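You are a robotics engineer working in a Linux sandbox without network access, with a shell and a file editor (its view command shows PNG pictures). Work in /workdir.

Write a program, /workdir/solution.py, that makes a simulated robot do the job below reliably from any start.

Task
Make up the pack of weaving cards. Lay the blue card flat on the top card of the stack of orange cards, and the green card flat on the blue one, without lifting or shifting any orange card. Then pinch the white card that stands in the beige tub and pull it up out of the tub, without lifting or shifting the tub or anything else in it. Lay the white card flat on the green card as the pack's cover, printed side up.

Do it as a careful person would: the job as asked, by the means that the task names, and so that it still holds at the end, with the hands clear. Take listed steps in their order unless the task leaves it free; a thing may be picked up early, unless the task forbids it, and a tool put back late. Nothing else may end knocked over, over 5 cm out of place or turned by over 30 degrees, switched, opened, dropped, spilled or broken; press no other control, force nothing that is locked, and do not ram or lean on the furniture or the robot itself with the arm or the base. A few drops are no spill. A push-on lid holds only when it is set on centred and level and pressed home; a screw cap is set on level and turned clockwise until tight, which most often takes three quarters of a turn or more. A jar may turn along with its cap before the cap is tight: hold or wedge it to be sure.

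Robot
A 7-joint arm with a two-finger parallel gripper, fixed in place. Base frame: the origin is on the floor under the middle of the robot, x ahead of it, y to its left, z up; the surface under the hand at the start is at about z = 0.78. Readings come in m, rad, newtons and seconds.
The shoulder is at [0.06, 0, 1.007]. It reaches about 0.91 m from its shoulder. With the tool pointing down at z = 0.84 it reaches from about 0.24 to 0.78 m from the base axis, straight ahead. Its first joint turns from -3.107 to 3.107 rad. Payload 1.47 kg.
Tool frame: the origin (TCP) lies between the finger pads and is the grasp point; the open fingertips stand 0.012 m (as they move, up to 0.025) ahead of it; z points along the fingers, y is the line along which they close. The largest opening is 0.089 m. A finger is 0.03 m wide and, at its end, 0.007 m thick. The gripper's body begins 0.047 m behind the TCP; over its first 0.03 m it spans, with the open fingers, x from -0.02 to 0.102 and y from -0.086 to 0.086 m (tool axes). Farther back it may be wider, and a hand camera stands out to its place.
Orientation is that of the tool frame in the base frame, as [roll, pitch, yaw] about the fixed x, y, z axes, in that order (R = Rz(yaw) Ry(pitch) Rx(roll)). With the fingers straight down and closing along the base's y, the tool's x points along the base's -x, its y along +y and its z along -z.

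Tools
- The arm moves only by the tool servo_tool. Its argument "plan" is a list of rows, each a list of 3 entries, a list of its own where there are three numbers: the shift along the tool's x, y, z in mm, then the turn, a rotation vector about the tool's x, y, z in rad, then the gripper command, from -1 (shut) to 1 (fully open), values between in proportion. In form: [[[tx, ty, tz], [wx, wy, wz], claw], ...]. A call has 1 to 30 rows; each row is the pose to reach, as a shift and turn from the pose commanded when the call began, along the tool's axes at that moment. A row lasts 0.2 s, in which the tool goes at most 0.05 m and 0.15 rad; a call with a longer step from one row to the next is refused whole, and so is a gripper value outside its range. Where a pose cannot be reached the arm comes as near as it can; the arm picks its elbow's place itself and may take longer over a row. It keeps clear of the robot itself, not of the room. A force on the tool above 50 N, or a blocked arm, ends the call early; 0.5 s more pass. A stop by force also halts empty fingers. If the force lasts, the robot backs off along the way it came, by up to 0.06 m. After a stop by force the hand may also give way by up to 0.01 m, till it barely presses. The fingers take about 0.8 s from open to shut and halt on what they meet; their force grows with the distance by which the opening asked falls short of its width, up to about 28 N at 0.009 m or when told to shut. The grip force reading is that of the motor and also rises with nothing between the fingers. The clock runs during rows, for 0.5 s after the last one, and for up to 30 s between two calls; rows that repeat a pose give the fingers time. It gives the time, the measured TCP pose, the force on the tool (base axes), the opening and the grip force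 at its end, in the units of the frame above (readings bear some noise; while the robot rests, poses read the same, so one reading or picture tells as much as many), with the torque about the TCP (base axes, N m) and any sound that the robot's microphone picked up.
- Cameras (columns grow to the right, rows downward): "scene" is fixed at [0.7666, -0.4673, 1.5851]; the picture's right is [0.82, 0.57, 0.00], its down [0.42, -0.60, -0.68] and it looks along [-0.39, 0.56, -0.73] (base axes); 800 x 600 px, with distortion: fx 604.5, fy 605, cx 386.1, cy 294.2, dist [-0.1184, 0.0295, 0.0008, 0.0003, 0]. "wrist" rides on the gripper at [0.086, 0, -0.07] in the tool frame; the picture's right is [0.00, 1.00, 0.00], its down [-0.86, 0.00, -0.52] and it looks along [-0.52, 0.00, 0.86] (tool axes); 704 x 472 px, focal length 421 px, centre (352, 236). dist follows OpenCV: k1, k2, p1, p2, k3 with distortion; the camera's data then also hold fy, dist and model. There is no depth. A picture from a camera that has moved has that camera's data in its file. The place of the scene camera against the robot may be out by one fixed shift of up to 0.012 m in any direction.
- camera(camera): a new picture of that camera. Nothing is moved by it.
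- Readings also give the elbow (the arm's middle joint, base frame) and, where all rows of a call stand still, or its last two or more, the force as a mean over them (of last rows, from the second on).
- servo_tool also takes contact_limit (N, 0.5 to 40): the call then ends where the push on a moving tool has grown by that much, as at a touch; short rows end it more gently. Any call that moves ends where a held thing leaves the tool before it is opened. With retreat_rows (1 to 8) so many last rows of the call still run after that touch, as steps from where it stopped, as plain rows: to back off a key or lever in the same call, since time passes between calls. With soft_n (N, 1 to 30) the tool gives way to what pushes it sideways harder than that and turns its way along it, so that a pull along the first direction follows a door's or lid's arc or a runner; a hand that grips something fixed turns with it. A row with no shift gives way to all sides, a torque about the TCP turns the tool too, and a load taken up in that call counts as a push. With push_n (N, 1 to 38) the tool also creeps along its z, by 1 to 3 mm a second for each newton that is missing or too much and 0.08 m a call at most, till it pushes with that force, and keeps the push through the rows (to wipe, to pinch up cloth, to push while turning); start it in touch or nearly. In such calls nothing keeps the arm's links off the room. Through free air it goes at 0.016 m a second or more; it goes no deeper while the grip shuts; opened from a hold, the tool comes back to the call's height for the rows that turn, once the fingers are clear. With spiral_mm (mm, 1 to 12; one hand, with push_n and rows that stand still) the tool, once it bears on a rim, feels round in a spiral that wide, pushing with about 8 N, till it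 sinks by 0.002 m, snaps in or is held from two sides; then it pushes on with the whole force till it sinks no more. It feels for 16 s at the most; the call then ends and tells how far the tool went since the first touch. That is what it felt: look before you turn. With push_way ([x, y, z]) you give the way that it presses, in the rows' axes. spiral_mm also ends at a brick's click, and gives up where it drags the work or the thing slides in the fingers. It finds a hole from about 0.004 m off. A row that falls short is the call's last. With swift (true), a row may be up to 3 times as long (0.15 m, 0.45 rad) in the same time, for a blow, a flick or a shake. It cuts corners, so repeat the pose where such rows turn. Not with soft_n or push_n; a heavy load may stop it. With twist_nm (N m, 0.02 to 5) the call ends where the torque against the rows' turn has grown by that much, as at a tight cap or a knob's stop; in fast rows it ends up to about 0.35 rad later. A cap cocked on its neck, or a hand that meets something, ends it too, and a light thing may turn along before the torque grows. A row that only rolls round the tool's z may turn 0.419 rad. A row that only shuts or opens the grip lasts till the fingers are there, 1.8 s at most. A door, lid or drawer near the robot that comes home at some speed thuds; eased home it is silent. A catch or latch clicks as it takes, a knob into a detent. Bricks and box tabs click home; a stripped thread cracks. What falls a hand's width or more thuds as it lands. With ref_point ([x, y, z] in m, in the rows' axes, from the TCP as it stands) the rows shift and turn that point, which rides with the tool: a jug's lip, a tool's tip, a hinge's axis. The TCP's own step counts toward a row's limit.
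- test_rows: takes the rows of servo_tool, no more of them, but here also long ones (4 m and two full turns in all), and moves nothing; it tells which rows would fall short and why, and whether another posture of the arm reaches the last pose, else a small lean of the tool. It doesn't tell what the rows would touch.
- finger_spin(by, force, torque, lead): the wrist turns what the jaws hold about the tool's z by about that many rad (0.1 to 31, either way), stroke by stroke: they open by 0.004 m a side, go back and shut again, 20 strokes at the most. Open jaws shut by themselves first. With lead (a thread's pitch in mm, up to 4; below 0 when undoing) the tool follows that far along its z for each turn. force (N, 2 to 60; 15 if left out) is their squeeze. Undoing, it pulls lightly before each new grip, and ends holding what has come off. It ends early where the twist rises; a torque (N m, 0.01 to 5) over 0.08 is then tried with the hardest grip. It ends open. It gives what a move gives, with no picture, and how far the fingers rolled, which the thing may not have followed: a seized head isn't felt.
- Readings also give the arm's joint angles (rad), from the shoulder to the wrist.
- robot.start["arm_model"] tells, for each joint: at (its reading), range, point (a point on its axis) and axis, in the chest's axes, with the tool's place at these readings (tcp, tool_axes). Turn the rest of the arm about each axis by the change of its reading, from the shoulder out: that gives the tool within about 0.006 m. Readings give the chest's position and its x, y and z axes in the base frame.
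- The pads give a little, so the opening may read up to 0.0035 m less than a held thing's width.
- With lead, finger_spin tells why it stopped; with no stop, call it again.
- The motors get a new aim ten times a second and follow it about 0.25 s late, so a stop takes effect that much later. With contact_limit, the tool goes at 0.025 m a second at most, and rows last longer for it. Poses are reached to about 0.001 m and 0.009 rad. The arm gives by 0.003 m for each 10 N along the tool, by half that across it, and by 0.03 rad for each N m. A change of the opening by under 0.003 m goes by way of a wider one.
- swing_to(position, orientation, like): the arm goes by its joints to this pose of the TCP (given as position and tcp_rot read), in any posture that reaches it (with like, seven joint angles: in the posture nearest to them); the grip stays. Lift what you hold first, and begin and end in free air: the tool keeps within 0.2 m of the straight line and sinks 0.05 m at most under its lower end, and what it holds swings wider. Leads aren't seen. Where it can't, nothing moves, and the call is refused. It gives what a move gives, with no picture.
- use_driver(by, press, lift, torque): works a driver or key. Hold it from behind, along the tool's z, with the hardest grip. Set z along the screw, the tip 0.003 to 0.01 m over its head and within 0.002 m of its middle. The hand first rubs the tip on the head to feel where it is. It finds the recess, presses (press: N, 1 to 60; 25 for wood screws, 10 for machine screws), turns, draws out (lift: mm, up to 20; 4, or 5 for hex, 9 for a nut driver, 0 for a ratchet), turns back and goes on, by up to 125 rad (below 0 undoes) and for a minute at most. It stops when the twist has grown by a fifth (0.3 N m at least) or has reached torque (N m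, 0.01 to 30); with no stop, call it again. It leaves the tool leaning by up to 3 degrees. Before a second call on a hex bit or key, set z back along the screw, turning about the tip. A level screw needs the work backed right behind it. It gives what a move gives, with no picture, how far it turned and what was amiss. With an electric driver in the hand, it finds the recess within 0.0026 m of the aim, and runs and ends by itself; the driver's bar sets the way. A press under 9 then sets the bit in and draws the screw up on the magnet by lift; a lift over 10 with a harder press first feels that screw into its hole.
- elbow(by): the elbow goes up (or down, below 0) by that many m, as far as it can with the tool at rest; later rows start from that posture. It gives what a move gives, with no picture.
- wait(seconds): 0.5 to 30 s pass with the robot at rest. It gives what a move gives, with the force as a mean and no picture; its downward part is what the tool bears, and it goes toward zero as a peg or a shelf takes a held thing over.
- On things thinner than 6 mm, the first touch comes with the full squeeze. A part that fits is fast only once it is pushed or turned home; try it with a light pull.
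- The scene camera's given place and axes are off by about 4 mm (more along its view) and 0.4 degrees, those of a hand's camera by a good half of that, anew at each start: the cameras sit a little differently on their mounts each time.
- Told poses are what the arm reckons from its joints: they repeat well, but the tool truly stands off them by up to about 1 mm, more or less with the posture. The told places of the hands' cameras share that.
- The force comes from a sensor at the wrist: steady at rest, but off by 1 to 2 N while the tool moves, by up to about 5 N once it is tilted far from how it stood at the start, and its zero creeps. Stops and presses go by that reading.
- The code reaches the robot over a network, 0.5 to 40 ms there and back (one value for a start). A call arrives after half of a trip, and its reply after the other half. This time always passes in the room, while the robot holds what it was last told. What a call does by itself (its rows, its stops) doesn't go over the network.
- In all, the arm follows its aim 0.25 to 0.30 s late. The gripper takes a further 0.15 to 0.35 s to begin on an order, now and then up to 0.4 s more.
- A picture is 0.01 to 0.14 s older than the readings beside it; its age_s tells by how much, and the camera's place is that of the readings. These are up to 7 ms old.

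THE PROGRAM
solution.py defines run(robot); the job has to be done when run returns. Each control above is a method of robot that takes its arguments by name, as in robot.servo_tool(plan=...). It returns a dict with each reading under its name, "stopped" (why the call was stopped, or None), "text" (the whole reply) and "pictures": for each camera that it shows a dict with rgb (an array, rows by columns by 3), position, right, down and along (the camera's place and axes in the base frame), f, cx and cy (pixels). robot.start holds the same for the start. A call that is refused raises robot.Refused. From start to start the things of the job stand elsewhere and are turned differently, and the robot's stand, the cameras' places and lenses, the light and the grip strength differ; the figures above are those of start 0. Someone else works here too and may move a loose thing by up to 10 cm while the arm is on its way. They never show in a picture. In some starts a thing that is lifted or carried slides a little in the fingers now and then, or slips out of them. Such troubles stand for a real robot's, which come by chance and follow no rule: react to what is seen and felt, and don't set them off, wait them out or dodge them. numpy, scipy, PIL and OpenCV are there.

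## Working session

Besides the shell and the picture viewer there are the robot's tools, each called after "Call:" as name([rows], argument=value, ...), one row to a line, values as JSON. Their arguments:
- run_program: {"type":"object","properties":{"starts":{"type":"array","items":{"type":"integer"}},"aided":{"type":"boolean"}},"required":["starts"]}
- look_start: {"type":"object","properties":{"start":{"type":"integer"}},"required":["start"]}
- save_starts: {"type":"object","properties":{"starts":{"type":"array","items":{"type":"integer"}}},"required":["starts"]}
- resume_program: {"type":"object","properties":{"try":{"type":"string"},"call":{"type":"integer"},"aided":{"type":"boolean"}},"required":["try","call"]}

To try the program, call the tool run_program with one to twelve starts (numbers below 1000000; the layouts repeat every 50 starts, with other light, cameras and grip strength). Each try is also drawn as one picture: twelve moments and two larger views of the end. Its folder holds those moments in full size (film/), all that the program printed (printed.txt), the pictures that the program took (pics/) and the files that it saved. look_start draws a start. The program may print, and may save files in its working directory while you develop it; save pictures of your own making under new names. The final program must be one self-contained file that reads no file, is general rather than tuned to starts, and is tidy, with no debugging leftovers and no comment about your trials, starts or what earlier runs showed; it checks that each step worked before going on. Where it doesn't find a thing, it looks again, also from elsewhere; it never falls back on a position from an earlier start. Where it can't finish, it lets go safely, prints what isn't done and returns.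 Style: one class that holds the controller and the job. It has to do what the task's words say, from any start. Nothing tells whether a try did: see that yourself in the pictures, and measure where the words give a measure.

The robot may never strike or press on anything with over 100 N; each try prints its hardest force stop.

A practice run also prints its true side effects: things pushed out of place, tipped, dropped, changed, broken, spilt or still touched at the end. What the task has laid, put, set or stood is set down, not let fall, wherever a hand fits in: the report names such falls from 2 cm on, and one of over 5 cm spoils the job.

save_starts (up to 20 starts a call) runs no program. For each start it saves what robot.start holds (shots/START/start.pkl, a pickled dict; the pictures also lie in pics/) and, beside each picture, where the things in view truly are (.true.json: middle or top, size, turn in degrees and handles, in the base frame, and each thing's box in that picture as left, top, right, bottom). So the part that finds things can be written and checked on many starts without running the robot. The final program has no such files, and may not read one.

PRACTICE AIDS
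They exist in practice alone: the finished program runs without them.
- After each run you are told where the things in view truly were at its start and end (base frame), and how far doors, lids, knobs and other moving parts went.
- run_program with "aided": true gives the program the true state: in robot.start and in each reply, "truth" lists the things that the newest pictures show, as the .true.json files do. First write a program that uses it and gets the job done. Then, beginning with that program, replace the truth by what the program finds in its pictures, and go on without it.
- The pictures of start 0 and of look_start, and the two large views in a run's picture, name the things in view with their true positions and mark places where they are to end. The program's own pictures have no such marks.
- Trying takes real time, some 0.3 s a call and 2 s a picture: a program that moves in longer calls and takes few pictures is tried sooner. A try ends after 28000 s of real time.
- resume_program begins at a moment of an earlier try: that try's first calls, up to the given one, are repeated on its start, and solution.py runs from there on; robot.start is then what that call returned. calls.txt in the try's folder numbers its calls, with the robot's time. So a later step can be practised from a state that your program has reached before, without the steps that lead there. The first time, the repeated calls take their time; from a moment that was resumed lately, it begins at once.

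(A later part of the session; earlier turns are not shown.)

```bash
cd /workdir; sed -n 1,420p solution.py
```

```text
"""Makes up the pack of weaving cards.

The wrist camera finds the table's edge, the cards, the stack and the tub. A
card that lies flat is slid under the fingertips until it overhangs the edge,
pinched there by its two sides and set down on the pack. The white card is
pinched by its sides over the rim of the tub, drawn up and set down likewise.
Each step is checked in a picture, and a card that gets away is fetched again.
"""
import cv2
import numpy as np
from scipy import ndimage, sparse
from scipy.optimize import least_squares
from scipy.sparse.csgraph import dijkstra
from scipy.spatial.transform import Rotation

# The things of the job (m).
CARD = (0.0584, 0.0612)
CARD_THICKNESS = 0.0008
COVER = (0.127, 0.0764)
COVER_RULE = 0.0188          # the red rule, from the cover's middle line
TUB_RADIUS = 0.0627
TUB_HEIGHT = 0.095
TUB_REACH = 0.075            # its radius with the white card's corners

# The robot (m).
FULL_OPENING = 0.0887
FINGER_HALF_WIDTH = 0.016
SHOULDER = np.array([0.06, 0.0, 1.007])
WRIST_BEHIND = 0.247         # along the tool's axis, from the TCP
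WRIST_OFFSET = 0.076         # from that axis, toward the shoulder
ARM_LENGTH = 0.62            # from shoulder to wrist, with the elbow still a little bent

# Heights over the table (m) and places to look from.
TABLE_HEIGHT = 0.78          # roughly; the first touch tells it
CARRY_HEIGHT = 0.045
COVER_CARRY_HEIGHT = 0.075   # its far end clears the pack even if it droops
LOOK_HEIGHT = 0.12
SAFE_HEIGHT = 0.19
SWING_HEIGHT = 0.27
SURVEY_HEIGHT = 0.45
VIEWPOINTS = ((0.40, -0.22), (0.46, 0.10), (0.40, 0.44), (0.64, 0.26),
              (0.58, 0.50), (0.60, -0.08), (0.36, 0.24), (0.52, -0.36))

# Sliding, pinching and retrying.
STANCE = 0.02                # the opening while the fingertips press on a card
PRESS_FORCE = 9.0
LIGHT_FORCE = 3.0            # on a card whose corner may lie on a sheet of paper
TURNING_RUN = 0.08           # a card turns well only while it slides: m for each rad
TURN_FOLLOWED = 0.85         # the share of the hand's turn that the card follows
CARD_INSET = 0.0075          # how far inside the edge an overhanging card's middle stays
COVER_INSET = 0.033
EDGE_GAP = 0.0015
CARD_LEAN = np.radians(38)
COVER_LEAN = np.radians(42)
GREATEST_LEAN = np.radians(50)
CARRY_DIP = np.radians(20)
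SQUEEZE = 0.006
GREATEST_OFFSET = 0.018      # of a laid card from the pack's middle
ATTEMPTS = 6

DARK = 40                    # the brightness under which colours can't be told

# How far a fitted outline may plausibly shift along (m), and turn about (rad), its own axes.
FLAT = (0.05, 0.05, 0, 0, 0, 1)
LYING = (0.05, 0.05, 0.002, 0, 0, 1)
LEVEL = (0.05, 0.05, 0.02, 0, 0, 1)
ANY = (0.03, 0.03, 0.03, 0.5, 0.5, 0.5)
PINCHED = (0.005, 0.001, 0.003, 0.02, 0.08, 0.02)


# ---------------------------------------------------------------- geometry

def pose(position=(0, 0, 0), heading=0.0, pitch=0.0, roll=0.0):
    """A 4 x 4 pose; a positive pitch dips its x axis."""
    result = np.eye(4)
    result[:3, :3] = Rotation.from_euler("ZYX", [heading, pitch, roll]).as_matrix()
    result[:3, 3] = position
    return result


def apply(frame, points):
    return np.asarray(points, float) @ frame[:3, :3].T + frame[:3, 3]


def shifted(frame, by):
    return pose(by) @ frame


def heading_of(frame):
    return np.arctan2(-frame[0, 1], frame[1, 1])


def tilt_of(frame):
    return np.arccos(np.clip(frame[2, 2], -1, 1))


def apart(frame, other):
    """The distance of two frames, seen from above."""
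    return np.linalg.norm((frame - other)[:2, 3])


def wrap(angle, period=2 * np.pi):
    return (angle + period / 2) % period - period / 2


def unit(heading):
    return np.array([np.cos(heading), np.sin(heading), 0.0])


def size_of(name):
    return COVER if name == "white" else CARD


def tip_ahead(opening):
    """How far the linkage holds the fingertips ahead of the TCP."""
    return np.sqrt(0.055 ** 2 - (opening / 2 - 0.009) ** 2) - 0.030


def segment(start, end, outward, count):
    """Samples of a straight edge: rows of point, direction and outward side."""
    start, end = np.array(start, float), np.array(end, float)
    along = (end - start) / np.linalg.norm(end - start)
    return np.array([[point, along, outward] for point in np.linspace(start, end, count)])


def rectangle(size, corner, count=14):
    a, b = size[0] / 2, size[1] / 2
    return np.concatenate(
        [segment((s * a, corner - b, 0), (s * a, b - corner, 0), (s, 0, 0), count) for s in (1, -1)]
        + [segment((corner - a, s * b, 0), (a - corner, s * b, 0), (0, s, 0), count) for s in (1, -1)])


def circle(radius, count=120):
    return np.array([[radius * unit(a), unit(a + np.pi / 2), unit(a)]
                     for a in np.linspace(0, 2 * np.pi, count, endpoint=False)])


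def finger_outline(opening):
    """The fingertips' silhouette as the wrist camera sees it, in the tool frame."""
    half, tip, x = opening / 2, tip_ahead(opening), FINGER_HALF_WIDTH
    return np.concatenate([edge for s in (1, -1) for edge in (
        segment((x, s * (half + 0.003), tip - 0.00275), (x, s * (half + 0.006), tip - 0.00275), (0, 0, 1), 8),
        segment((x, s * (half + 0.00715), tip - 0.004), (x, s * (half + 0.00715), tip - 0.014), (0, s, 0), 8),
        segment((0.011, s * half, tip - 0.002), (-0.008, s * half, tip - 0.002), (0, 0, 1), 8))])


# ------------------------------------------------------------------ vision

def camera_pose(picture):
    result = np.eye(4)
    result[:3] = np.transpose([picture[key] for key in ("right", "down", "along", "position")])
    return result


def project(picture, points):
    """Pixels of points; those behind the camera or far aside come out off the picture."""
    ray = np.asarray(points, float) - picture["position"]
    depth = np.maximum(ray @ picture["along"], 1e-3)
    x = np.clip(ray @ picture["right"] / depth, -2, 2)
    y = np.clip(ray @ picture["down"] / depth, -2, 2)
    if "dist" in picture:
        k1, k2, p1, p2, k3 = picture["dist"]
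        r2 = x * x + y * y
        near = np.minimum(r2, 1.0)
        gain = 1 + near * (k1 + near * (k2 + near * k3))
        x, y = (x * gain + 2 * p1 * x * y + p2 * (r2 + 2 * x * x),
                y * gain + 2 * p2 * x * y + p1 * (r2 + 2 * y * y))
    return np.stack([picture["cx"] + picture["f"] * x,
                     picture["cy"] + picture.get("fy", picture["f"]) * y], -1)


def onto_plane(picture, pixels, height):
    matrix = np.array([[picture["f"], 0, picture["cx"]],
                       [0, picture.get("fy", picture["f"]), picture["cy"]], [0, 0, 1]])
    flat = cv2.undistortPoints(np.float64(pixels).reshape(-1, 1, 2), matrix, picture.get("dist"))[:, 0]
    rays = flat @ np.array([picture["right"], picture["down"]]) + picture["along"]
    return picture["position"] + rays * ((height - picture["position"][2]) / np.minimum(rays[:, 2:], -1e-3))


def sample(image, pixels):
    """The image's values at pixels of any array shape; 0 off the picture."""
    grid = np.float32(pixels).reshape(-1, pixels.shape[-2], 2)
    values = cv2.remap(image, grid, None, cv2.INTER_LINEAR)
    return values.reshape(pixels.shape[:-1] + image.shape[2:])


def prepared(picture, tool=None, opening=0.0):
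    """Adds float colours, their tints and a mask of what the fingers leave free."""
    colour = np.float32(picture["rgb"])
    smooth = cv2.GaussianBlur(colour, (0, 0), 1.2) + 4
    free = np.zeros(colour.shape[:2], np.float32)
    free[2:-2, 2:-2] = 1
    if tool is not None:
        half, tip = opening / 2, tip_ahead(opening)
        for s in (1, -1):
            corners = [(x, s * (half + y), tip + z) for x in (-0.018, 0.018)
                       for y, z in ((-0.001, 0.001), (0.009, 0.001), (-0.001, -0.055), (0.027, -0.055))]
            cv2.fillConvexPoly(free, cv2.convexHull(np.int32(project(picture, apply(tool, corners)))), 0)
    return dict(picture, colour=colour, free=free, light=smooth[..., 1],
                red=np.log(smooth[..., 0] / smooth[..., 1]), blue=np.log(smooth[..., 2] / smooth[..., 1]))


def colour_mask(picture, name):
    red, blue = picture["red"], picture["blue"]
    if name == "blue":
        mask = (blue - red > 0.06) & (red < -0.04)
    elif name == "green":
        mask = (red < -0.03) & (red + blue < -0.36)
    elif name == "orange":
        mask = (red - blue > 0.78) & (blue < -0.48) & (red < 0.7)
    else:
        seen = (picture["free"] > 0) & (picture["light"] > 50)
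        mask = red < max(np.median(red[seen]) - 0.07, 0.06)
        mask &= (red > -0.12) & (blue > -0.42) & (blue < 0.1)
    return np.uint8(mask & (picture["light"] > DARK) & (picture["free"] > 0))


def tint_of(picture, name):
    """The mask of a card whose colour nothing beside it has, else None."""
    return colour_mask(picture, name) if name in ("blue", "green") else None


def edge_search(picture, frame, outline, reach, tint=None):
    """Looks across each sample of an outline for the step in colour.

    Given the mask of the thing's own colour, it takes the first step on the
    way out of that colour. Returns the pixels found, the edge's normals
    there, the steps' heights and which samples are in view.
    """
    points, along, outward = outline[:, 0], outline[:, 1], outline[:, 2]
    pixels = project(picture, apply(frame, points))
    tangent = project(picture, apply(frame, points + 1e-4 * along)) - pixels
    tangent /= np.linalg.norm(tangent, axis=1, keepdims=True) + 1e-9
    normal = tangent[:, ::-1] * [1, -1]
    normal *= np.sign(np.sum(normal * (project(picture, apply(frame, points + 1e-4 * outward)) - pixels), 1))[:, None]
    offsets = np.arange(-reach - 3, reach + 3.1, 0.5)
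    across = pixels[:, None] + offsets[:, None] * normal[:, None]
    profile = np.mean([sample(picture["colour"], across + k * tangent[:, None]) for k in range(-3, 4)], 0)
    blur = 2.0 + reach / 6
    step = 2.5 * blur * np.linalg.norm(ndimage.gaussian_filter1d(profile, blur, axis=1, order=1), axis=2)
    free = ndimage.minimum_filter1d(sample(picture["free"], across), 9, axis=1) > 0.5
    crest = step * free * (step == ndimage.maximum_filter1d(step, 3, axis=1))
    weight = 1 - 0.4 * (offsets / reach) ** 2
    if tint is not None:
        inside = sample(tint, across - 3 * normal[:, None]) > 0
        crest *= np.cumsum(~inside, 1) < 3
        weight = weight * np.exp(-(np.cumsum(np.maximum(crest - 8, 0), 1) - np.maximum(crest - 8, 0)) / 20)
    peak = 6 + np.argmax((crest * weight)[:, 6:-6], 1)
    rows = np.arange(len(peak))
    low, top, high = (step[rows, peak + k] for k in (-1, 0, 1))
    fine = np.clip((high - low) / np.maximum(2 * (2 * top - low - high), 1e-6), -1, 1)
    found = pixels + (offsets[peak] + 0.5 * fine)[:, None] * normal
    return found, normal, crest[rows, peak], free[:, len(offsets) // 2]


def fit_outline(picture, frame, outline, freedom, reaches, tint=None):
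    """Moves a frame until its outline lies on the edges in a picture.

    The edges are sought within each reach (pixels) in turn. Returns the frame
    and the share of the visible outline that then lies on an edge.
    """
    freedom = np.array(freedom, float)

    def moved(change):
        step = pose(change[:3] * freedom[:3])
        step[:3, :3] = Rotation.from_rotvec(change[3:] * freedom[3:]).as_matrix()
        return frame @ step

    def misfit(change):
        pixels = project(picture, apply(moved(change), outline[:, 0]))
        return np.sum((pixels - found) * normal, 1)[seen & (contrast > 5)]

    def softened(change):
        error = misfit(change) / (reach / 4)
        return np.r_[np.sign(error) * np.sqrt(np.log1p(error ** 2)), change]

    change = np.zeros(6)
    for reach in reaches:
        found, normal, contrast, seen = edge_search(picture, moved(change), outline, reach, tint)
        change = least_squares(softened, change, max_nfev=25).x
    return moved(change), np.sum(np.abs(misfit(change)) < 1.0) / max(seen.sum(), 0.5 * len(outline))


def boldness(picture, frame, outline):
    """1 where an outline lies on edges much stronger than the grain of wood, less otherwise."""
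    *_, step, seen = edge_search(picture, frame, outline, 2)
    return min(1.0, np.median(step[seen]) / 50) if seen.any() else 0.0


def promise(picture, frame, outline, reach, tint=None):
    """How strong the edges within reach of an outline are."""
    *_, step, seen = edge_search(picture, frame, outline, reach, tint)
    return np.sum(np.log1p(step) * seen) / max(seen.sum(), 0.5 * len(outline))


def soundest(picture, fits, outline, tint=None):
    """The fit that lies most fully on strong edges, rather than on lines of print."""
    return max(fits, key=lambda fit: fit[1] * promise(picture, fit[0], outline, 2, tint))


def best_fit(picture, guesses, outline, freedom, reach, tint=None):
    """Fits an outline from the most promising of many guesses; returns the best (frame, quality)."""
    guesses = sorted(guesses, key=lambda frame: -promise(picture, frame, outline, reach, tint))
    fits = [fit_outline(picture, frame, outline, freedom, (1.5 * reach, reach / 2 + 2, 3, 2), tint)
            for frame in guesses[:8]]
    return soundest(picture, fits, outline, tint)


def best_along(picture, fit, outline, freedom):
    """A fit, or a better one slid along its x axis, if clutter beyond its end has led it astray."""
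    if fit[1] > 0.95:
        return fit
    guesses = [fit[0] @ pose((along, 0, 0)) for along in np.arange(-0.024, 0.024, 0.0008)]
    return soundest(picture, [fit, best_fit(picture, guesses, outline, freedom, 2)], outline)


def best_of(sightings, least, otherwise=None):
    """The frame of the best (frame, quality) pair, if it is good enough."""
    frame, quality = max(sightings, key=lambda sighting: sighting[1], default=(None, 0))
    return frame if quality >= least else otherwise


def patch(frame, size, count=9):
    """A grid of points on a rectangle."""
    a, b = np.meshgrid(*(np.linspace(-side / 2, side / 2, count) for side in size), indexing="ij")
    return apply(frame, np.stack([a, b, 0 * a], -1))


def without(picture, card, size):
    """The picture with a card masked out, as the fingers are."""
    corners = project(picture, patch(card, np.add(size, 0.006), 2)).reshape(-1, 2)
    return dict(picture, free=cv2.fillConvexPoly(picture["free"].copy(), cv2.convexHull(np.int32(corners)), 0))


def share(picture, mask, points):
    """The share of the points in view that lie on the mask, and the share in view."""
    pixels = project(picture, points)
    seen = sample(picture["free"], pixels) > 0.5
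    return (sample(mask, pixels)[seen] > 0).sum() / max(seen.sum(), 1), seen.mean()


def pale_shapes(picture, height, outline, headings):
    """The frames at a height where edges round something pale follow an outline best."""
    cell = 0.002
    half = int(np.linalg.norm(outline[:, 0], axis=1).max() / cell) + 4
    middle = onto_plane(picture, [picture["cx"], picture["cy"]], height)[0]
    points = patch(pose(middle), (400 * cell, 400 * cell), 401)
    pixels = project(picture, points)
    slope = np.array(np.gradient(cv2.GaussianBlur(sample(picture["light"], pixels), (0, 0), 0.8)))
    slope /= np.linalg.norm(slope, axis=0) + 2
    pale = np.float32(sample(colour_mask(picture, "white"), pixels))
    scores = []
    for heading in headings:
        rim, _, outward = np.moveaxis(apply(pose(heading=heading), outline), 1, 0)
        cells = np.int32(np.round(rim[:, :2] / cell)) + half
        body = cv2.fillConvexPoly(np.zeros((2 * half + 1,) * 2), cv2.convexHull(cells[:, ::-1].copy()), 1)
        edges = 0
        for i, j in np.ndindex(2, 2):
            kernel = np.zeros_like(body)
            np.add.at(kernel, tuple(cells.T), outward[:, i] * outward[:, j] / len(outline))
            edges += cv2.filter2D(slope[i] * slope[j], -1, cv2.GaussianBlur(kernel, (0, 0), 0.6))
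        scores.append(edges * cv2.filter2D(pale, -1, body / body.sum()))
    score, turn = np.max(scores, 0), np.argmax(scores, 0)
    peaks = np.argwhere((score == ndimage.maximum_filter(score, 21)) & (score > 0.1))
    peaks = sorted(peaks, key=lambda peak: -score[tuple(peak)])[:6]
    return [pose(points[i, j], headings[turn[i, j]]) for i, j in peaks]


def coloured_patches(picture, name, height):
    """The frames at a height of the patches that have a small card's colour and about its size."""
    mask = cv2.morphologyEx(colour_mask(picture, name), cv2.MORPH_OPEN, np.ones((5, 5), np.uint8))
    for contour in cv2.findContours(mask, cv2.RETR_EXTERNAL, cv2.CHAIN_APPROX_NONE)[0]:
        rim = np.float32(onto_plane(picture, contour, height)[:, :2] * 1000)
        middle, sides, angle = cv2.minAreaRect(rim)
        if 0.2 < cv2.contourArea(rim) / 1e6 / np.prod(CARD) < 1.6 and max(sides) / 1000 < 1.4 * max(CARD):
            yield pose((middle[0] / 1000, middle[1] / 1000, height), np.radians(angle))


def fit_card(picture, name, guess, freedom):
    """The card near a guess, either way round, and how well it fits, from 0 to 1."""
    size, tint = size_of(name), tint_of(picture, name)
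    outline = rectangle(size, 0.007)
    reach = np.clip(0.006 * picture["f"] / np.linalg.norm(guess[:3, 3] - picture["position"]), 6, 20)
    fits = [fit_outline(picture, guess @ pose(heading=turn), outline, freedom, (reach, reach / 2, 3, 2), tint)
            for turn in ((0,) if name == "white" else (0, np.pi / 2))]
    frame, quality = max(fits, key=lambda fit: fit[1])
    filled, in_view = share(picture, colour_mask(picture, name), patch(frame, np.subtract(size, 0.012)))
    quality *= min(1.0, in_view / 0.75) * (boldness(picture, frame, outline) if name == "white" else filled)
    if freedom == LYING:
        ray = frame[:3, 3] - picture["position"]
        frame = shifted(frame, ray * (guess - frame)[2, 3] / ray[2])
    return frame, quality


def agreement(picture, name, card):
    """How fully a card's colour fills its supposed place and keeps to it, up to 1; deep shadows don't count."""
    size, mask = size_of(name), colour_mask(picture, name)
    picture = dict(picture, free=picture["free"] * (picture["light"] > DARK))
    inside, _ = share(picture, mask, patch(card, np.subtract(size, 0.012), 21))
    outside, _ = share(picture, mask, apply(card, rectangle(np.add(size, 0.012), 0)[:, 0]))
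    return inside if name == "white" else inside - outside


def find_cards(picture, name, height, freedom=LYING):
    """All that may be this card lying at a height, as (frame, quality)."""
    if name == "white":
        guesses = pale_shapes(picture, height, rectangle(COVER, 0.003, 30), np.radians(np.arange(0, 180, 4)))
    else:
        guesses = coloured_patches(picture, name, height)
    return [fit_card(picture, name, guess, freedom) for guess in guesses]


def find_edge(pictures, guess, reach, length, turn, cell):
    """The table's edge near a guess, whose x axis points onto the table, and its contrast.

    Lines on the floor shift between viewpoints; only the edge stays put.
    """
    across = np.arange(-reach - 8 * cell, reach + 8.5 * cell, cell)
    along = np.arange(-length, length, 2 * cell)
    a, b = np.meshgrid(across, along, indexing="ij")
```

```bash
cd /workdir; sed -n 420,820p solution.py
```

```text
    a, b = np.meshgrid(across, along, indexing="ij")
    best = (0.0, guess, 0.0)
    for heading in np.arange(-turn, turn + 1e-9, cell / length):
        frame = guess @ pose(heading=heading)
        points = apply(frame, np.stack([a, b, 0 * a], -1))
        scores = []
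        for picture in pictures:
            pixels = project(picture, points)
            seen = cv2.erode(sample(picture["free"], pixels), np.ones((9, 25))) > 0.5
            step = ndimage.gaussian_filter1d(cv2.blur(sample(picture["colour"], pixels), (25, 1)), 1.2, 0, 1)
            step = np.linalg.norm(step, axis=2)
            scores.append(np.log((np.sum(np.log1p(step) * seen, 1) + 15) / (seen.sum(1) + 30)))
        score = np.exp(np.mean(scores, 0))
        peak = 8 + np.argmax(score[8:-8])
        if score[peak] > best[0]:
            low, top, high = score[peak - 1:peak + 2]
            fine = np.clip((high - low) / max(2 * (2 * top - low - high), 1e-6), -1, 1)
            best = (top, frame @ pose((across[peak] + fine * cell, 0, 0)), top / np.median(score))
    return best[1:]


def find_tubs(picture, height):
    """Pale rings of the tub's size at the height of its rim, as (frame, quality)."""
    rim = circle(TUB_RADIUS)
    fits = [fit_outline(picture, guess, rim, FLAT, (5, 3, 2)) for guess in pale_shapes(picture, height, rim, [0])]
    return [(frame, quality * boldness(picture, frame, rim)) for frame, quality in fits]


def find_standing_cover(picture, tub):
    """The white card leaning on the rim of the tub; its x axis runs down to its foot."""
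    chord = np.sqrt((TUB_RADIUS - 0.0045) ** 2 - (COVER[1] / 2) ** 2)
    guesses = [pose(tub[:3, 3] - chord * unit(heading), heading, pitch)
               @ pose(((TUB_HEIGHT - 0.01) / np.sin(pitch) - COVER[0] / 2, 0, 0))
               for heading in np.radians(np.arange(0, 360, 5)) for pitch in np.radians([48, 54, 60, 66])]
    outline = rectangle(COVER, 0.003)
    return best_along(picture, best_fit(picture, guesses, outline, ANY, 5), outline, ANY)


def refit_standing_cover(picture, cover):
    """The standing white card in a close picture of its face: first its sides, then its top edge."""
    outline, freedom = rectangle(COVER, 0.003), (0.01, 0.01, 0.01, 0.05, 0.1, 0.05)
    guesses = [cover @ pose((along - COVER[0] / 2, aside, out), 0, pitch) @ pose((COVER[0] / 2, 0, 0))
               for along in np.arange(-0.012, 0.013, 0.004) for aside in (-0.005, 0, 0.005)
               for out in (-0.008, 0, 0.008) for pitch in np.radians([-6, 0, 6])]
    return best_along(picture, best_fit(picture, guesses, outline, freedom, 10), outline, freedom)


def find_held_card(picture, name, card, size):
    """The card in the fingers, where it may have slid out and drooped."""
    outline, tint = rectangle(size, 0.007), tint_of(picture, name)
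    unmoved = fit_outline(picture, card, outline, PINCHED, (8, 4, 3, 2), tint)
    if unmoved[1] > 0.95:
        return unmoved
    guesses = [card @ pose((along - size[0] / 2, 0, -down), 0, pitch) @ pose((size[0] / 2, 0, 0))
               for along in np.arange(-0.004, 0.021, 0.004) for down in (-0.004, 0, 0.004, 0.008)
               for pitch in np.radians(np.arange(-10, 41, 5))]
    slid = best_fit(picture, guesses, outline, PINCHED, 10, tint)
    return slid if slid[1] > unmoved[1] + 0.12 else unmoved


def shows_print(picture, cover):
    """Whether the white card's red rule is on the side in view."""
    along, across = np.meshgrid(np.linspace(-0.05, 0.02, 30), np.arange(-0.033, 0.033, 0.00025), indexing="ij")
    profile = sample(picture["colour"], project(picture, apply(cover, np.stack([along, across, 0 * along], -1))))
    redness = np.log(profile[..., 0].mean(0) + 4) - np.log(profile[..., 1].mean(0) + 4)
    redness -= ndimage.median_filter(redness, 25)
    return redness[np.abs(np.abs(across[0]) - COVER_RULE) < 0.003].max() > 0.03


def bare_wood(picture, points):
    """Which points of the table's plane have the colour that most of the picture has."""
    pixels = project(picture, points)
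    seen = sample(picture["free"], pixels) > 0.5
    tints = np.stack([sample(cv2.GaussianBlur(layer, (0, 0), 2.5), pixels)
                      for layer in (picture["red"], picture["blue"], np.log(picture["light"]))], -1)
    return seen & np.all(np.abs(tints - np.median(tints[seen], 0)) < (0.085, 0.11, 0.6), -1)


# ---------------------------------------------------------------- planning

CELL = 0.01
GRID = np.stack(np.meshgrid(np.arange(0.1, 0.95, CELL), np.arange(-0.7, 0.8, CELL), indexing="ij"), -1)


def distance_from(point):
    return np.linalg.norm(GRID - point[:2], axis=-1)


def values_under(values, card, size):
    """The grid's values at points all over a card."""
    cells = (patch(card, size)[..., :2] - GRID[0, 0]) / CELL
    return sample(np.float32(values), cells[..., ::-1])


def crowding(distance, wanted):
    """A cost that grows steeply where a distance is less than wanted."""
    return (np.maximum(wanted - distance, 0) / 0.01) ** 2


def cheapest_route(start, cost, end_cost):
    """The points of the grid's cheapest way from start to wherever it is cheapest to end."""
    index = np.arange(cost.size).reshape(cost.shape)
    tails, heads, weights = [], [], []
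    for i, j in ((1, 0), (0, 1), (1, 1), (1, -1), (2, 1), (2, -1), (1, 2), (1, -2)):
        tail, head = index[2:-2, 2:-2].ravel(), np.roll(index, (-i, -j), (0, 1))[2:-2, 2:-2].ravel()
        tails.append(tail)
        heads.append(head)
        weights.append(np.hypot(i, j) * CELL * (cost.flat[tail] + cost.flat[head]) / 2)
    graph = sparse.csr_matrix((np.concatenate(weights), (np.concatenate(tails), np.concatenate(heads))),
                              (cost.size, cost.size))
    total, before = dijkstra(graph, False, np.argmin(distance_from(start)), return_predecessors=True)
    cells = [np.argmin(total + end_cost.ravel())]
    while before[cells[-1]] >= 0:
        cells.append(before[cells[-1]])
    return GRID.reshape(-1, 2)[cells[::-1]]


def length_of(points):
    return np.linalg.norm(np.diff(points, axis=0), axis=1).sum()


def resampled(points, step, limit=np.inf):
    """Evenly spaced points along a polyline, from its start and for limit at most."""
    reached = np.r_[0, np.cumsum(np.linalg.norm(np.diff(points, axis=0), axis=1))]
    length = min(reached[-1], limit)
    stations = np.linspace(0, length, max(int(np.ceil(length / step - 1e-6)), 1) + 1)
    return np.stack([np.interp(stations, reached, column) for column in np.transpose(points)], -1)


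# ----------------------------------------------------------- the hand's poses

DOWN = pose(roll=np.pi)


def hand(position, heading=0.0, lean=0.0):
    """The tool pointing down and leaning to a heading, with the camera on that side."""
    return pose(position, heading, -lean) @ DOWN


def hand_heading(tool):
    return heading_of(tool @ DOWN)


def bearing(position):
    """The direction of a place from the shoulder."""
    return np.arctan2(position[1], position[0] - SHOULDER[0])


def twist_of(tool):
    """How far the wrist is turned from having the camera on its far side."""
    return wrap(hand_heading(tool) - bearing(tool[:3, 3]))


def within_reach(tool):
    """The pose, leaned outward about the TCP if the arm is too short for it as it is."""
    outward = pose(tool[:3, 3], bearing(tool[:3, 3]))
    for lean in np.arange(0, 0.7, 0.02):
        leaned = outward @ pose(pitch=-lean) @ np.linalg.inv(outward) @ tool
        wrist = apply(leaned, (0, 0, -WRIST_BEHIND)) - WRIST_OFFSET * outward[:3, 0]
        if np.linalg.norm(wrist - SHOULDER) < ARM_LENGTH:
            break
    return leaned


def pinch_pose(card, along, lean, opening, deeper=0.0):
    """The tool whose fingertips cross a card's plane at its sides, along from its middle."""
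    return card @ hand((along, 0, 0), 0, lean) @ pose((-deeper, 0, -tip_ahead(opening)))


def lowest_fingertip(tool, opening, short=0.0):
    return apply(tool, [(x, y, tip_ahead(opening) - short) for y in (-opening / 2, opening / 2)
                        for x in (-FINGER_HALF_WIDTH, FINGER_HALF_WIDTH)])[:, 2].min()


def squared(card, heading, period):
    """The same card with its frame turned to lie nearest a heading, and its size in that frame."""
    frame, size = card
    turns = int(round((wrap(heading - heading_of(frame)) - wrap(heading - heading_of(frame), period)) / (np.pi / 2)))
    return frame @ pose(heading=turns * np.pi / 2), size[::-1] if turns % 2 else size


class Setback(Exception):
    """A step has not worked; the card is to be found again."""


class Stuck(Exception):
    """The job cannot go on."""


class PackMaker:
    """Controls the arm and makes up the pack."""

    def __init__(self, robot):
        self.robot = robot
        self.read(robot.start)
        self.asked = FULL_OPENING
        self.camera = np.linalg.inv(self.tool) @ camera_pose(robot.start["pictures"]["wrist"])
        self.calibrated = False
        self.table = TABLE_HEIGHT
        self.table_felt = False
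        self.edge = self.tub = self.pack = self.clearance = None
        self.loose = {}
        self.held = None
        self.top = "orange"
        self.to_lay = ["blue", "green", "white"]

    # ------------------------------------------------------------ controller

    def read(self, reply):
        self.tool = pose(reply["position"], *reply["tcp_rot"][::-1])
        self.opening = reply["grip_width"]
        self.force = np.array(reply["contact_force"])
        self.joints = reply["joint angles"]
        return reply

    def send(self, poses, **options):
        """Runs through tool poses, a row each; returns why it stopped early, if it did."""
        claw = float(np.clip(2 * self.asked / FULL_OPENING - 1, -1, 1))
        origin = self.tool
        for first in range(0, len(poses), 30):
            steps = [np.linalg.inv(origin) @ goal for goal in poses[first:first + 30]]
            plan = [[(1000 * step[:3, 3]).tolist(), Rotation.from_matrix(step[:3, :3]).as_rotvec().tolist(), claw]
                    for step in steps]
            reply = self.read(self.robot.servo_tool(plan=plan, **options))
            if reply["stopped"]:
                return reply["stopped"]
            origin = origin @ steps[-1]
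        return None

    def between(self, start, end, step):
        """Poses from start to end that don't take the wrist through its stop."""
        first, last = hand_heading(start), hand_heading(end)
        turn = wrap(last - first)
        if abs(turn) > 0.5:
            twist = wrap(twist_of(start) + self.joints[6]) - self.joints[6]
            turn = twist_of(end) - twist + bearing(end[:3, 3]) - bearing(start[:3, 3])
        lean = [Rotation.from_matrix((pose(heading=-h) @ tool)[:3, :3]) for h, tool in ((first, start), (last, end))]
        change = (lean[0].inv() * lean[1]).as_rotvec()
        shift = end[:3, 3] - start[:3, 3]
        count = max(np.linalg.norm(shift) / step, (abs(turn) + np.linalg.norm(change)) / 0.13, 1)
        poses = []
        for part in np.linspace(0, 1, int(np.ceil(count)) + 1)[1:]:
            goal = pose(start[:3, 3] + part * shift, first + part * turn)
            goal[:3, :3] = goal[:3, :3] @ (lean[0] * Rotation.from_rotvec(part * change)).as_matrix()
            poses.append(goal)
        return poses

    def move(self, *goals, step=0.04, opening=None):
        """Moves through free air, and makes sure that it has arrived."""
        if opening is not None:
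            self.asked = opening
        poses = []
        for goal in goals:
            poses += self.between(poses[-1] if poses else self.tool, goal, step)
        stopped = self.send(poses)
        if stopped and "left the tool" in stopped:
            if self.held is not None:
                raise Setback("the card has left the fingers")
            stopped = self.send(self.between(self.tool, goals[-1], step))
        miss = np.linalg.inv(goals[-1]) @ self.tool
        if stopped or np.linalg.norm(miss[:3, 3]) > 0.008 or Rotation.from_matrix(miss[:3, :3]).magnitude() > 0.08:
            raise Setback(f"the hand has not arrived ({stopped or 'out of reach'})")

    def feel(self, goal, limit=4.0):
        """Moves gently; returns whether something was touched on the way."""
        return self.send(self.between(self.tool, goal, 0.004), contact_limit=limit) is not None

    def bear_down(self, poses, force):
        """Runs through poses while pressing straight down."""
        return self.send(poses, push_n=force, push_way=(-self.tool[2, :3]).tolist())

    def grip(self, opening):
        self.asked = opening
        self.send([self.tool] * 3)

    def raised(self, tool, height):
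        """The pose lifted, if need be, to a height over the table."""
        return within_reach(shifted(tool, (0, 0, max(self.table + height - tool[2, 3], 0))))

    def swing(self, goal):
        """Goes high over a pose in the plain posture, elbow up, in which the arm's readings are truest."""
        goal = self.raised(goal, SWING_HEIGHT)
        if self.tool[2, 3] < self.table + SWING_HEIGHT - 0.01:
            self.send(self.between(self.tool, self.raised(self.tool, SWING_HEIGHT), 0.04))
        plain = [float(bearing(goal[:3, 3])), 0, 0, 2, 0, 1, float(-twist_of(goal))]
        try:
            self.read(self.robot.swing_to(position=goal[:3, 3].tolist(), like=plain,
                                          orientation=Rotation.from_matrix(goal[:3, :3]).as_euler("xyz").tolist()))
        except self.robot.Refused:
            self.move(goal)

    def travel(self, goal, opening=None):
        """Moves to a pose by a way that passes over everything on the table."""
        distance = apart(goal, self.tool)
        turn = abs(wrap(hand_heading(goal) - hand_heading(self.tool)))
        if distance > 0.2 or turn > 1.0 or abs(self.joints[2]) > 1.2:
            self.swing(goal)
        else:
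            height = LOOK_HEIGHT if distance < 0.04 else SAFE_HEIGHT
            try:
                self.move(self.raised(self.tool, height), self.raised(goal, height))
            except Setback:
                self.swing(goal)
        self.move(within_reach(goal), opening=opening)

    def look(self):
        """A wrist picture, with the camera's place corrected by where it sees the fingers."""
        picture = self.robot.camera(camera="wrist")["pictures"]["wrist"]
        if not self.calibrated:
            seeming, quality = fit_outline(prepared(picture), self.tool, finger_outline(self.opening),
                                           (0.005, 0.005, 0.005, 0.004, 0.004, 0.004), (24, 12, 5, 3, 2))
            if quality > 0.8:
                self.camera, self.calibrated = np.linalg.inv(seeming) @ camera_pose(picture), True
        camera = zip(("right", "down", "along", "position"), (self.tool @ self.camera)[:3].T)
        return prepared(dict(picture, **dict(camera)), self.tool, self.opening)

    def viewpoint(self, place, height, heading=0.0):
        """The pose that aims the camera at a place on the table, as steeply as the arm has room for."""
        upright = np.arctan2(-self.camera[0, 2], self.camera[2, 2])
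        for lean in np.linspace(upright, 0, 11):
            tool = hand((0, 0, 0), heading, lean)
            camera = tool @ self.camera
            tool[:3, 3] = np.r_[place[:2], self.table] + camera[:3, 2] * height / camera[2, 2] - camera[:3, 3]
            if np.linalg.norm((apply(tool, (0, 0, -WRIST_BEHIND)) - SHOULDER)[:2]) > 0.31:
                break
        return tool

    def look_down(self, place, height, heading=0.0):
        self.travel(self.viewpoint(place, height, heading), FULL_OPENING)
        return self.look()

    # --------------------------------------------------------- finding things

    def survey(self):
        """Finds the table's edge, the cards, the stack, the tub and the bare parts of the table."""
        pictures, seen = [], {name: [] for name in ("blue", "green", "orange", "tub")}
        for count, spot in enumerate(VIEWPOINTS, 1):
            pictures.append(self.look_down(spot, SURVEY_HEIGHT))
            for name in ("blue", "green"):
                seen[name] += find_cards(pictures[-1], name, self.table + CARD_THICKNESS)
            seen["orange"] += find_cards(pictures[-1], "orange", self.table + 0.01)
            seen["tub"] += find_tubs(pictures[-1], self.table + TUB_HEIGHT)
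            found = {name: best_of(sightings, 0.55) for name, sightings in seen.items()}
            if count >= 4 and all(frame is not None for frame in found.values()):
                break
        else:
            raise Stuck("not found: " + ", ".join(name for name, frame in found.items() if frame is None))
        self.tub, self.pack = found.pop("tub"), found.pop("orange")
        self.loose = found
        self.edge, contrast = find_edge(pictures, pose((0.28, 0.1, self.table)), 0.15, 0.6, 0.05, 0.0015)
        if contrast < 1.5:
            raise Stuck("the table's edge was not found")
        points = np.dstack([GRID, np.full(GRID.shape[:2], self.table)])
        bare = np.any([bare_wood(picture, points) for picture in pictures], 0)
        bare |= (self.inset(points) < 0.015) | (distance_from(self.tub[:3, 3]) < 0.11)
        for card in self.loose.values():
            bare |= np.abs(apply(np.linalg.inv(card), points)).max(-1) < max(CARD) / 2 + 0.008
        self.clearance = CELL * ndimage.distance_transform_edt(bare)

    def inset(self, points):
        """How far points lie inside the table's edge."""
        return (points - self.edge[:3, 3]) @ self.edge[:3, 0]

    def measure_edge(self, pictures, place):
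        """Refines the table's edge beside a place."""
        guess = shifted(self.edge, self.edge[:3, 1] * ((place - self.edge[:3, 3]) @ self.edge[:3, 1]))
        guess[2, 3] = self.table
        edge, contrast = find_edge(pictures, guess, 0.005, 0.13, 0.007, 0.0004)
        if contrast > 1.5:
            self.edge = edge

    def room_for(self, name):
        """How far the grid's points lie from clutter and from the other loose cards."""
        others = [distance_from(card[:3, 3]) - max(CARD) / 2 for key, card in self.loose.items() if key != name]
        return np.min([self.clearance, *others], 0)

    def overlap(self, name, card):
        """The share of a card that lies on clutter."""
        return np.mean(values_under(self.clearance, card, size_of(name)) < CELL / 2)

    def lies_on_something(self, name):
        """Whether much of a loose card lies on another one or on the things round the pack."""
        card = self.loose[name]
        on_card = any(apart(card, other) < 0.045 for key, other in self.loose.items() if key != name)
        return on_card or (apart(card, self.pack) < 0.25 and self.overlap(name, card) > 0.25)

    def look_at_pack(self, height):
        heading = heading_of(self.pack)
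        return self.look_down(self.pack[:3, 3] - 0.02 * unit(heading), height, heading)

    def near_pack(self, picture, name, radius, freedom):
        """All that may be this card at the pack's height and within a radius of its place."""
        return [(card, quality) for card, quality in find_cards(picture, name, self.pack[2, 3], freedom)
                if apart(card, self.pack) < radius and abs((card - self.pack)[2, 3]) < 0.006]

    def sight_pack(self, picture):
        """Takes the pack's place from its top card; returns whether that lies uncovered."""
        top = best_of(self.near_pack(picture, self.top, 0.12, LEVEL), 0.65)
        if top is not None:
            self.pack = squared((top, CARD), heading_of(self.pack), np.pi / 2)[0]
        return top is not None
```

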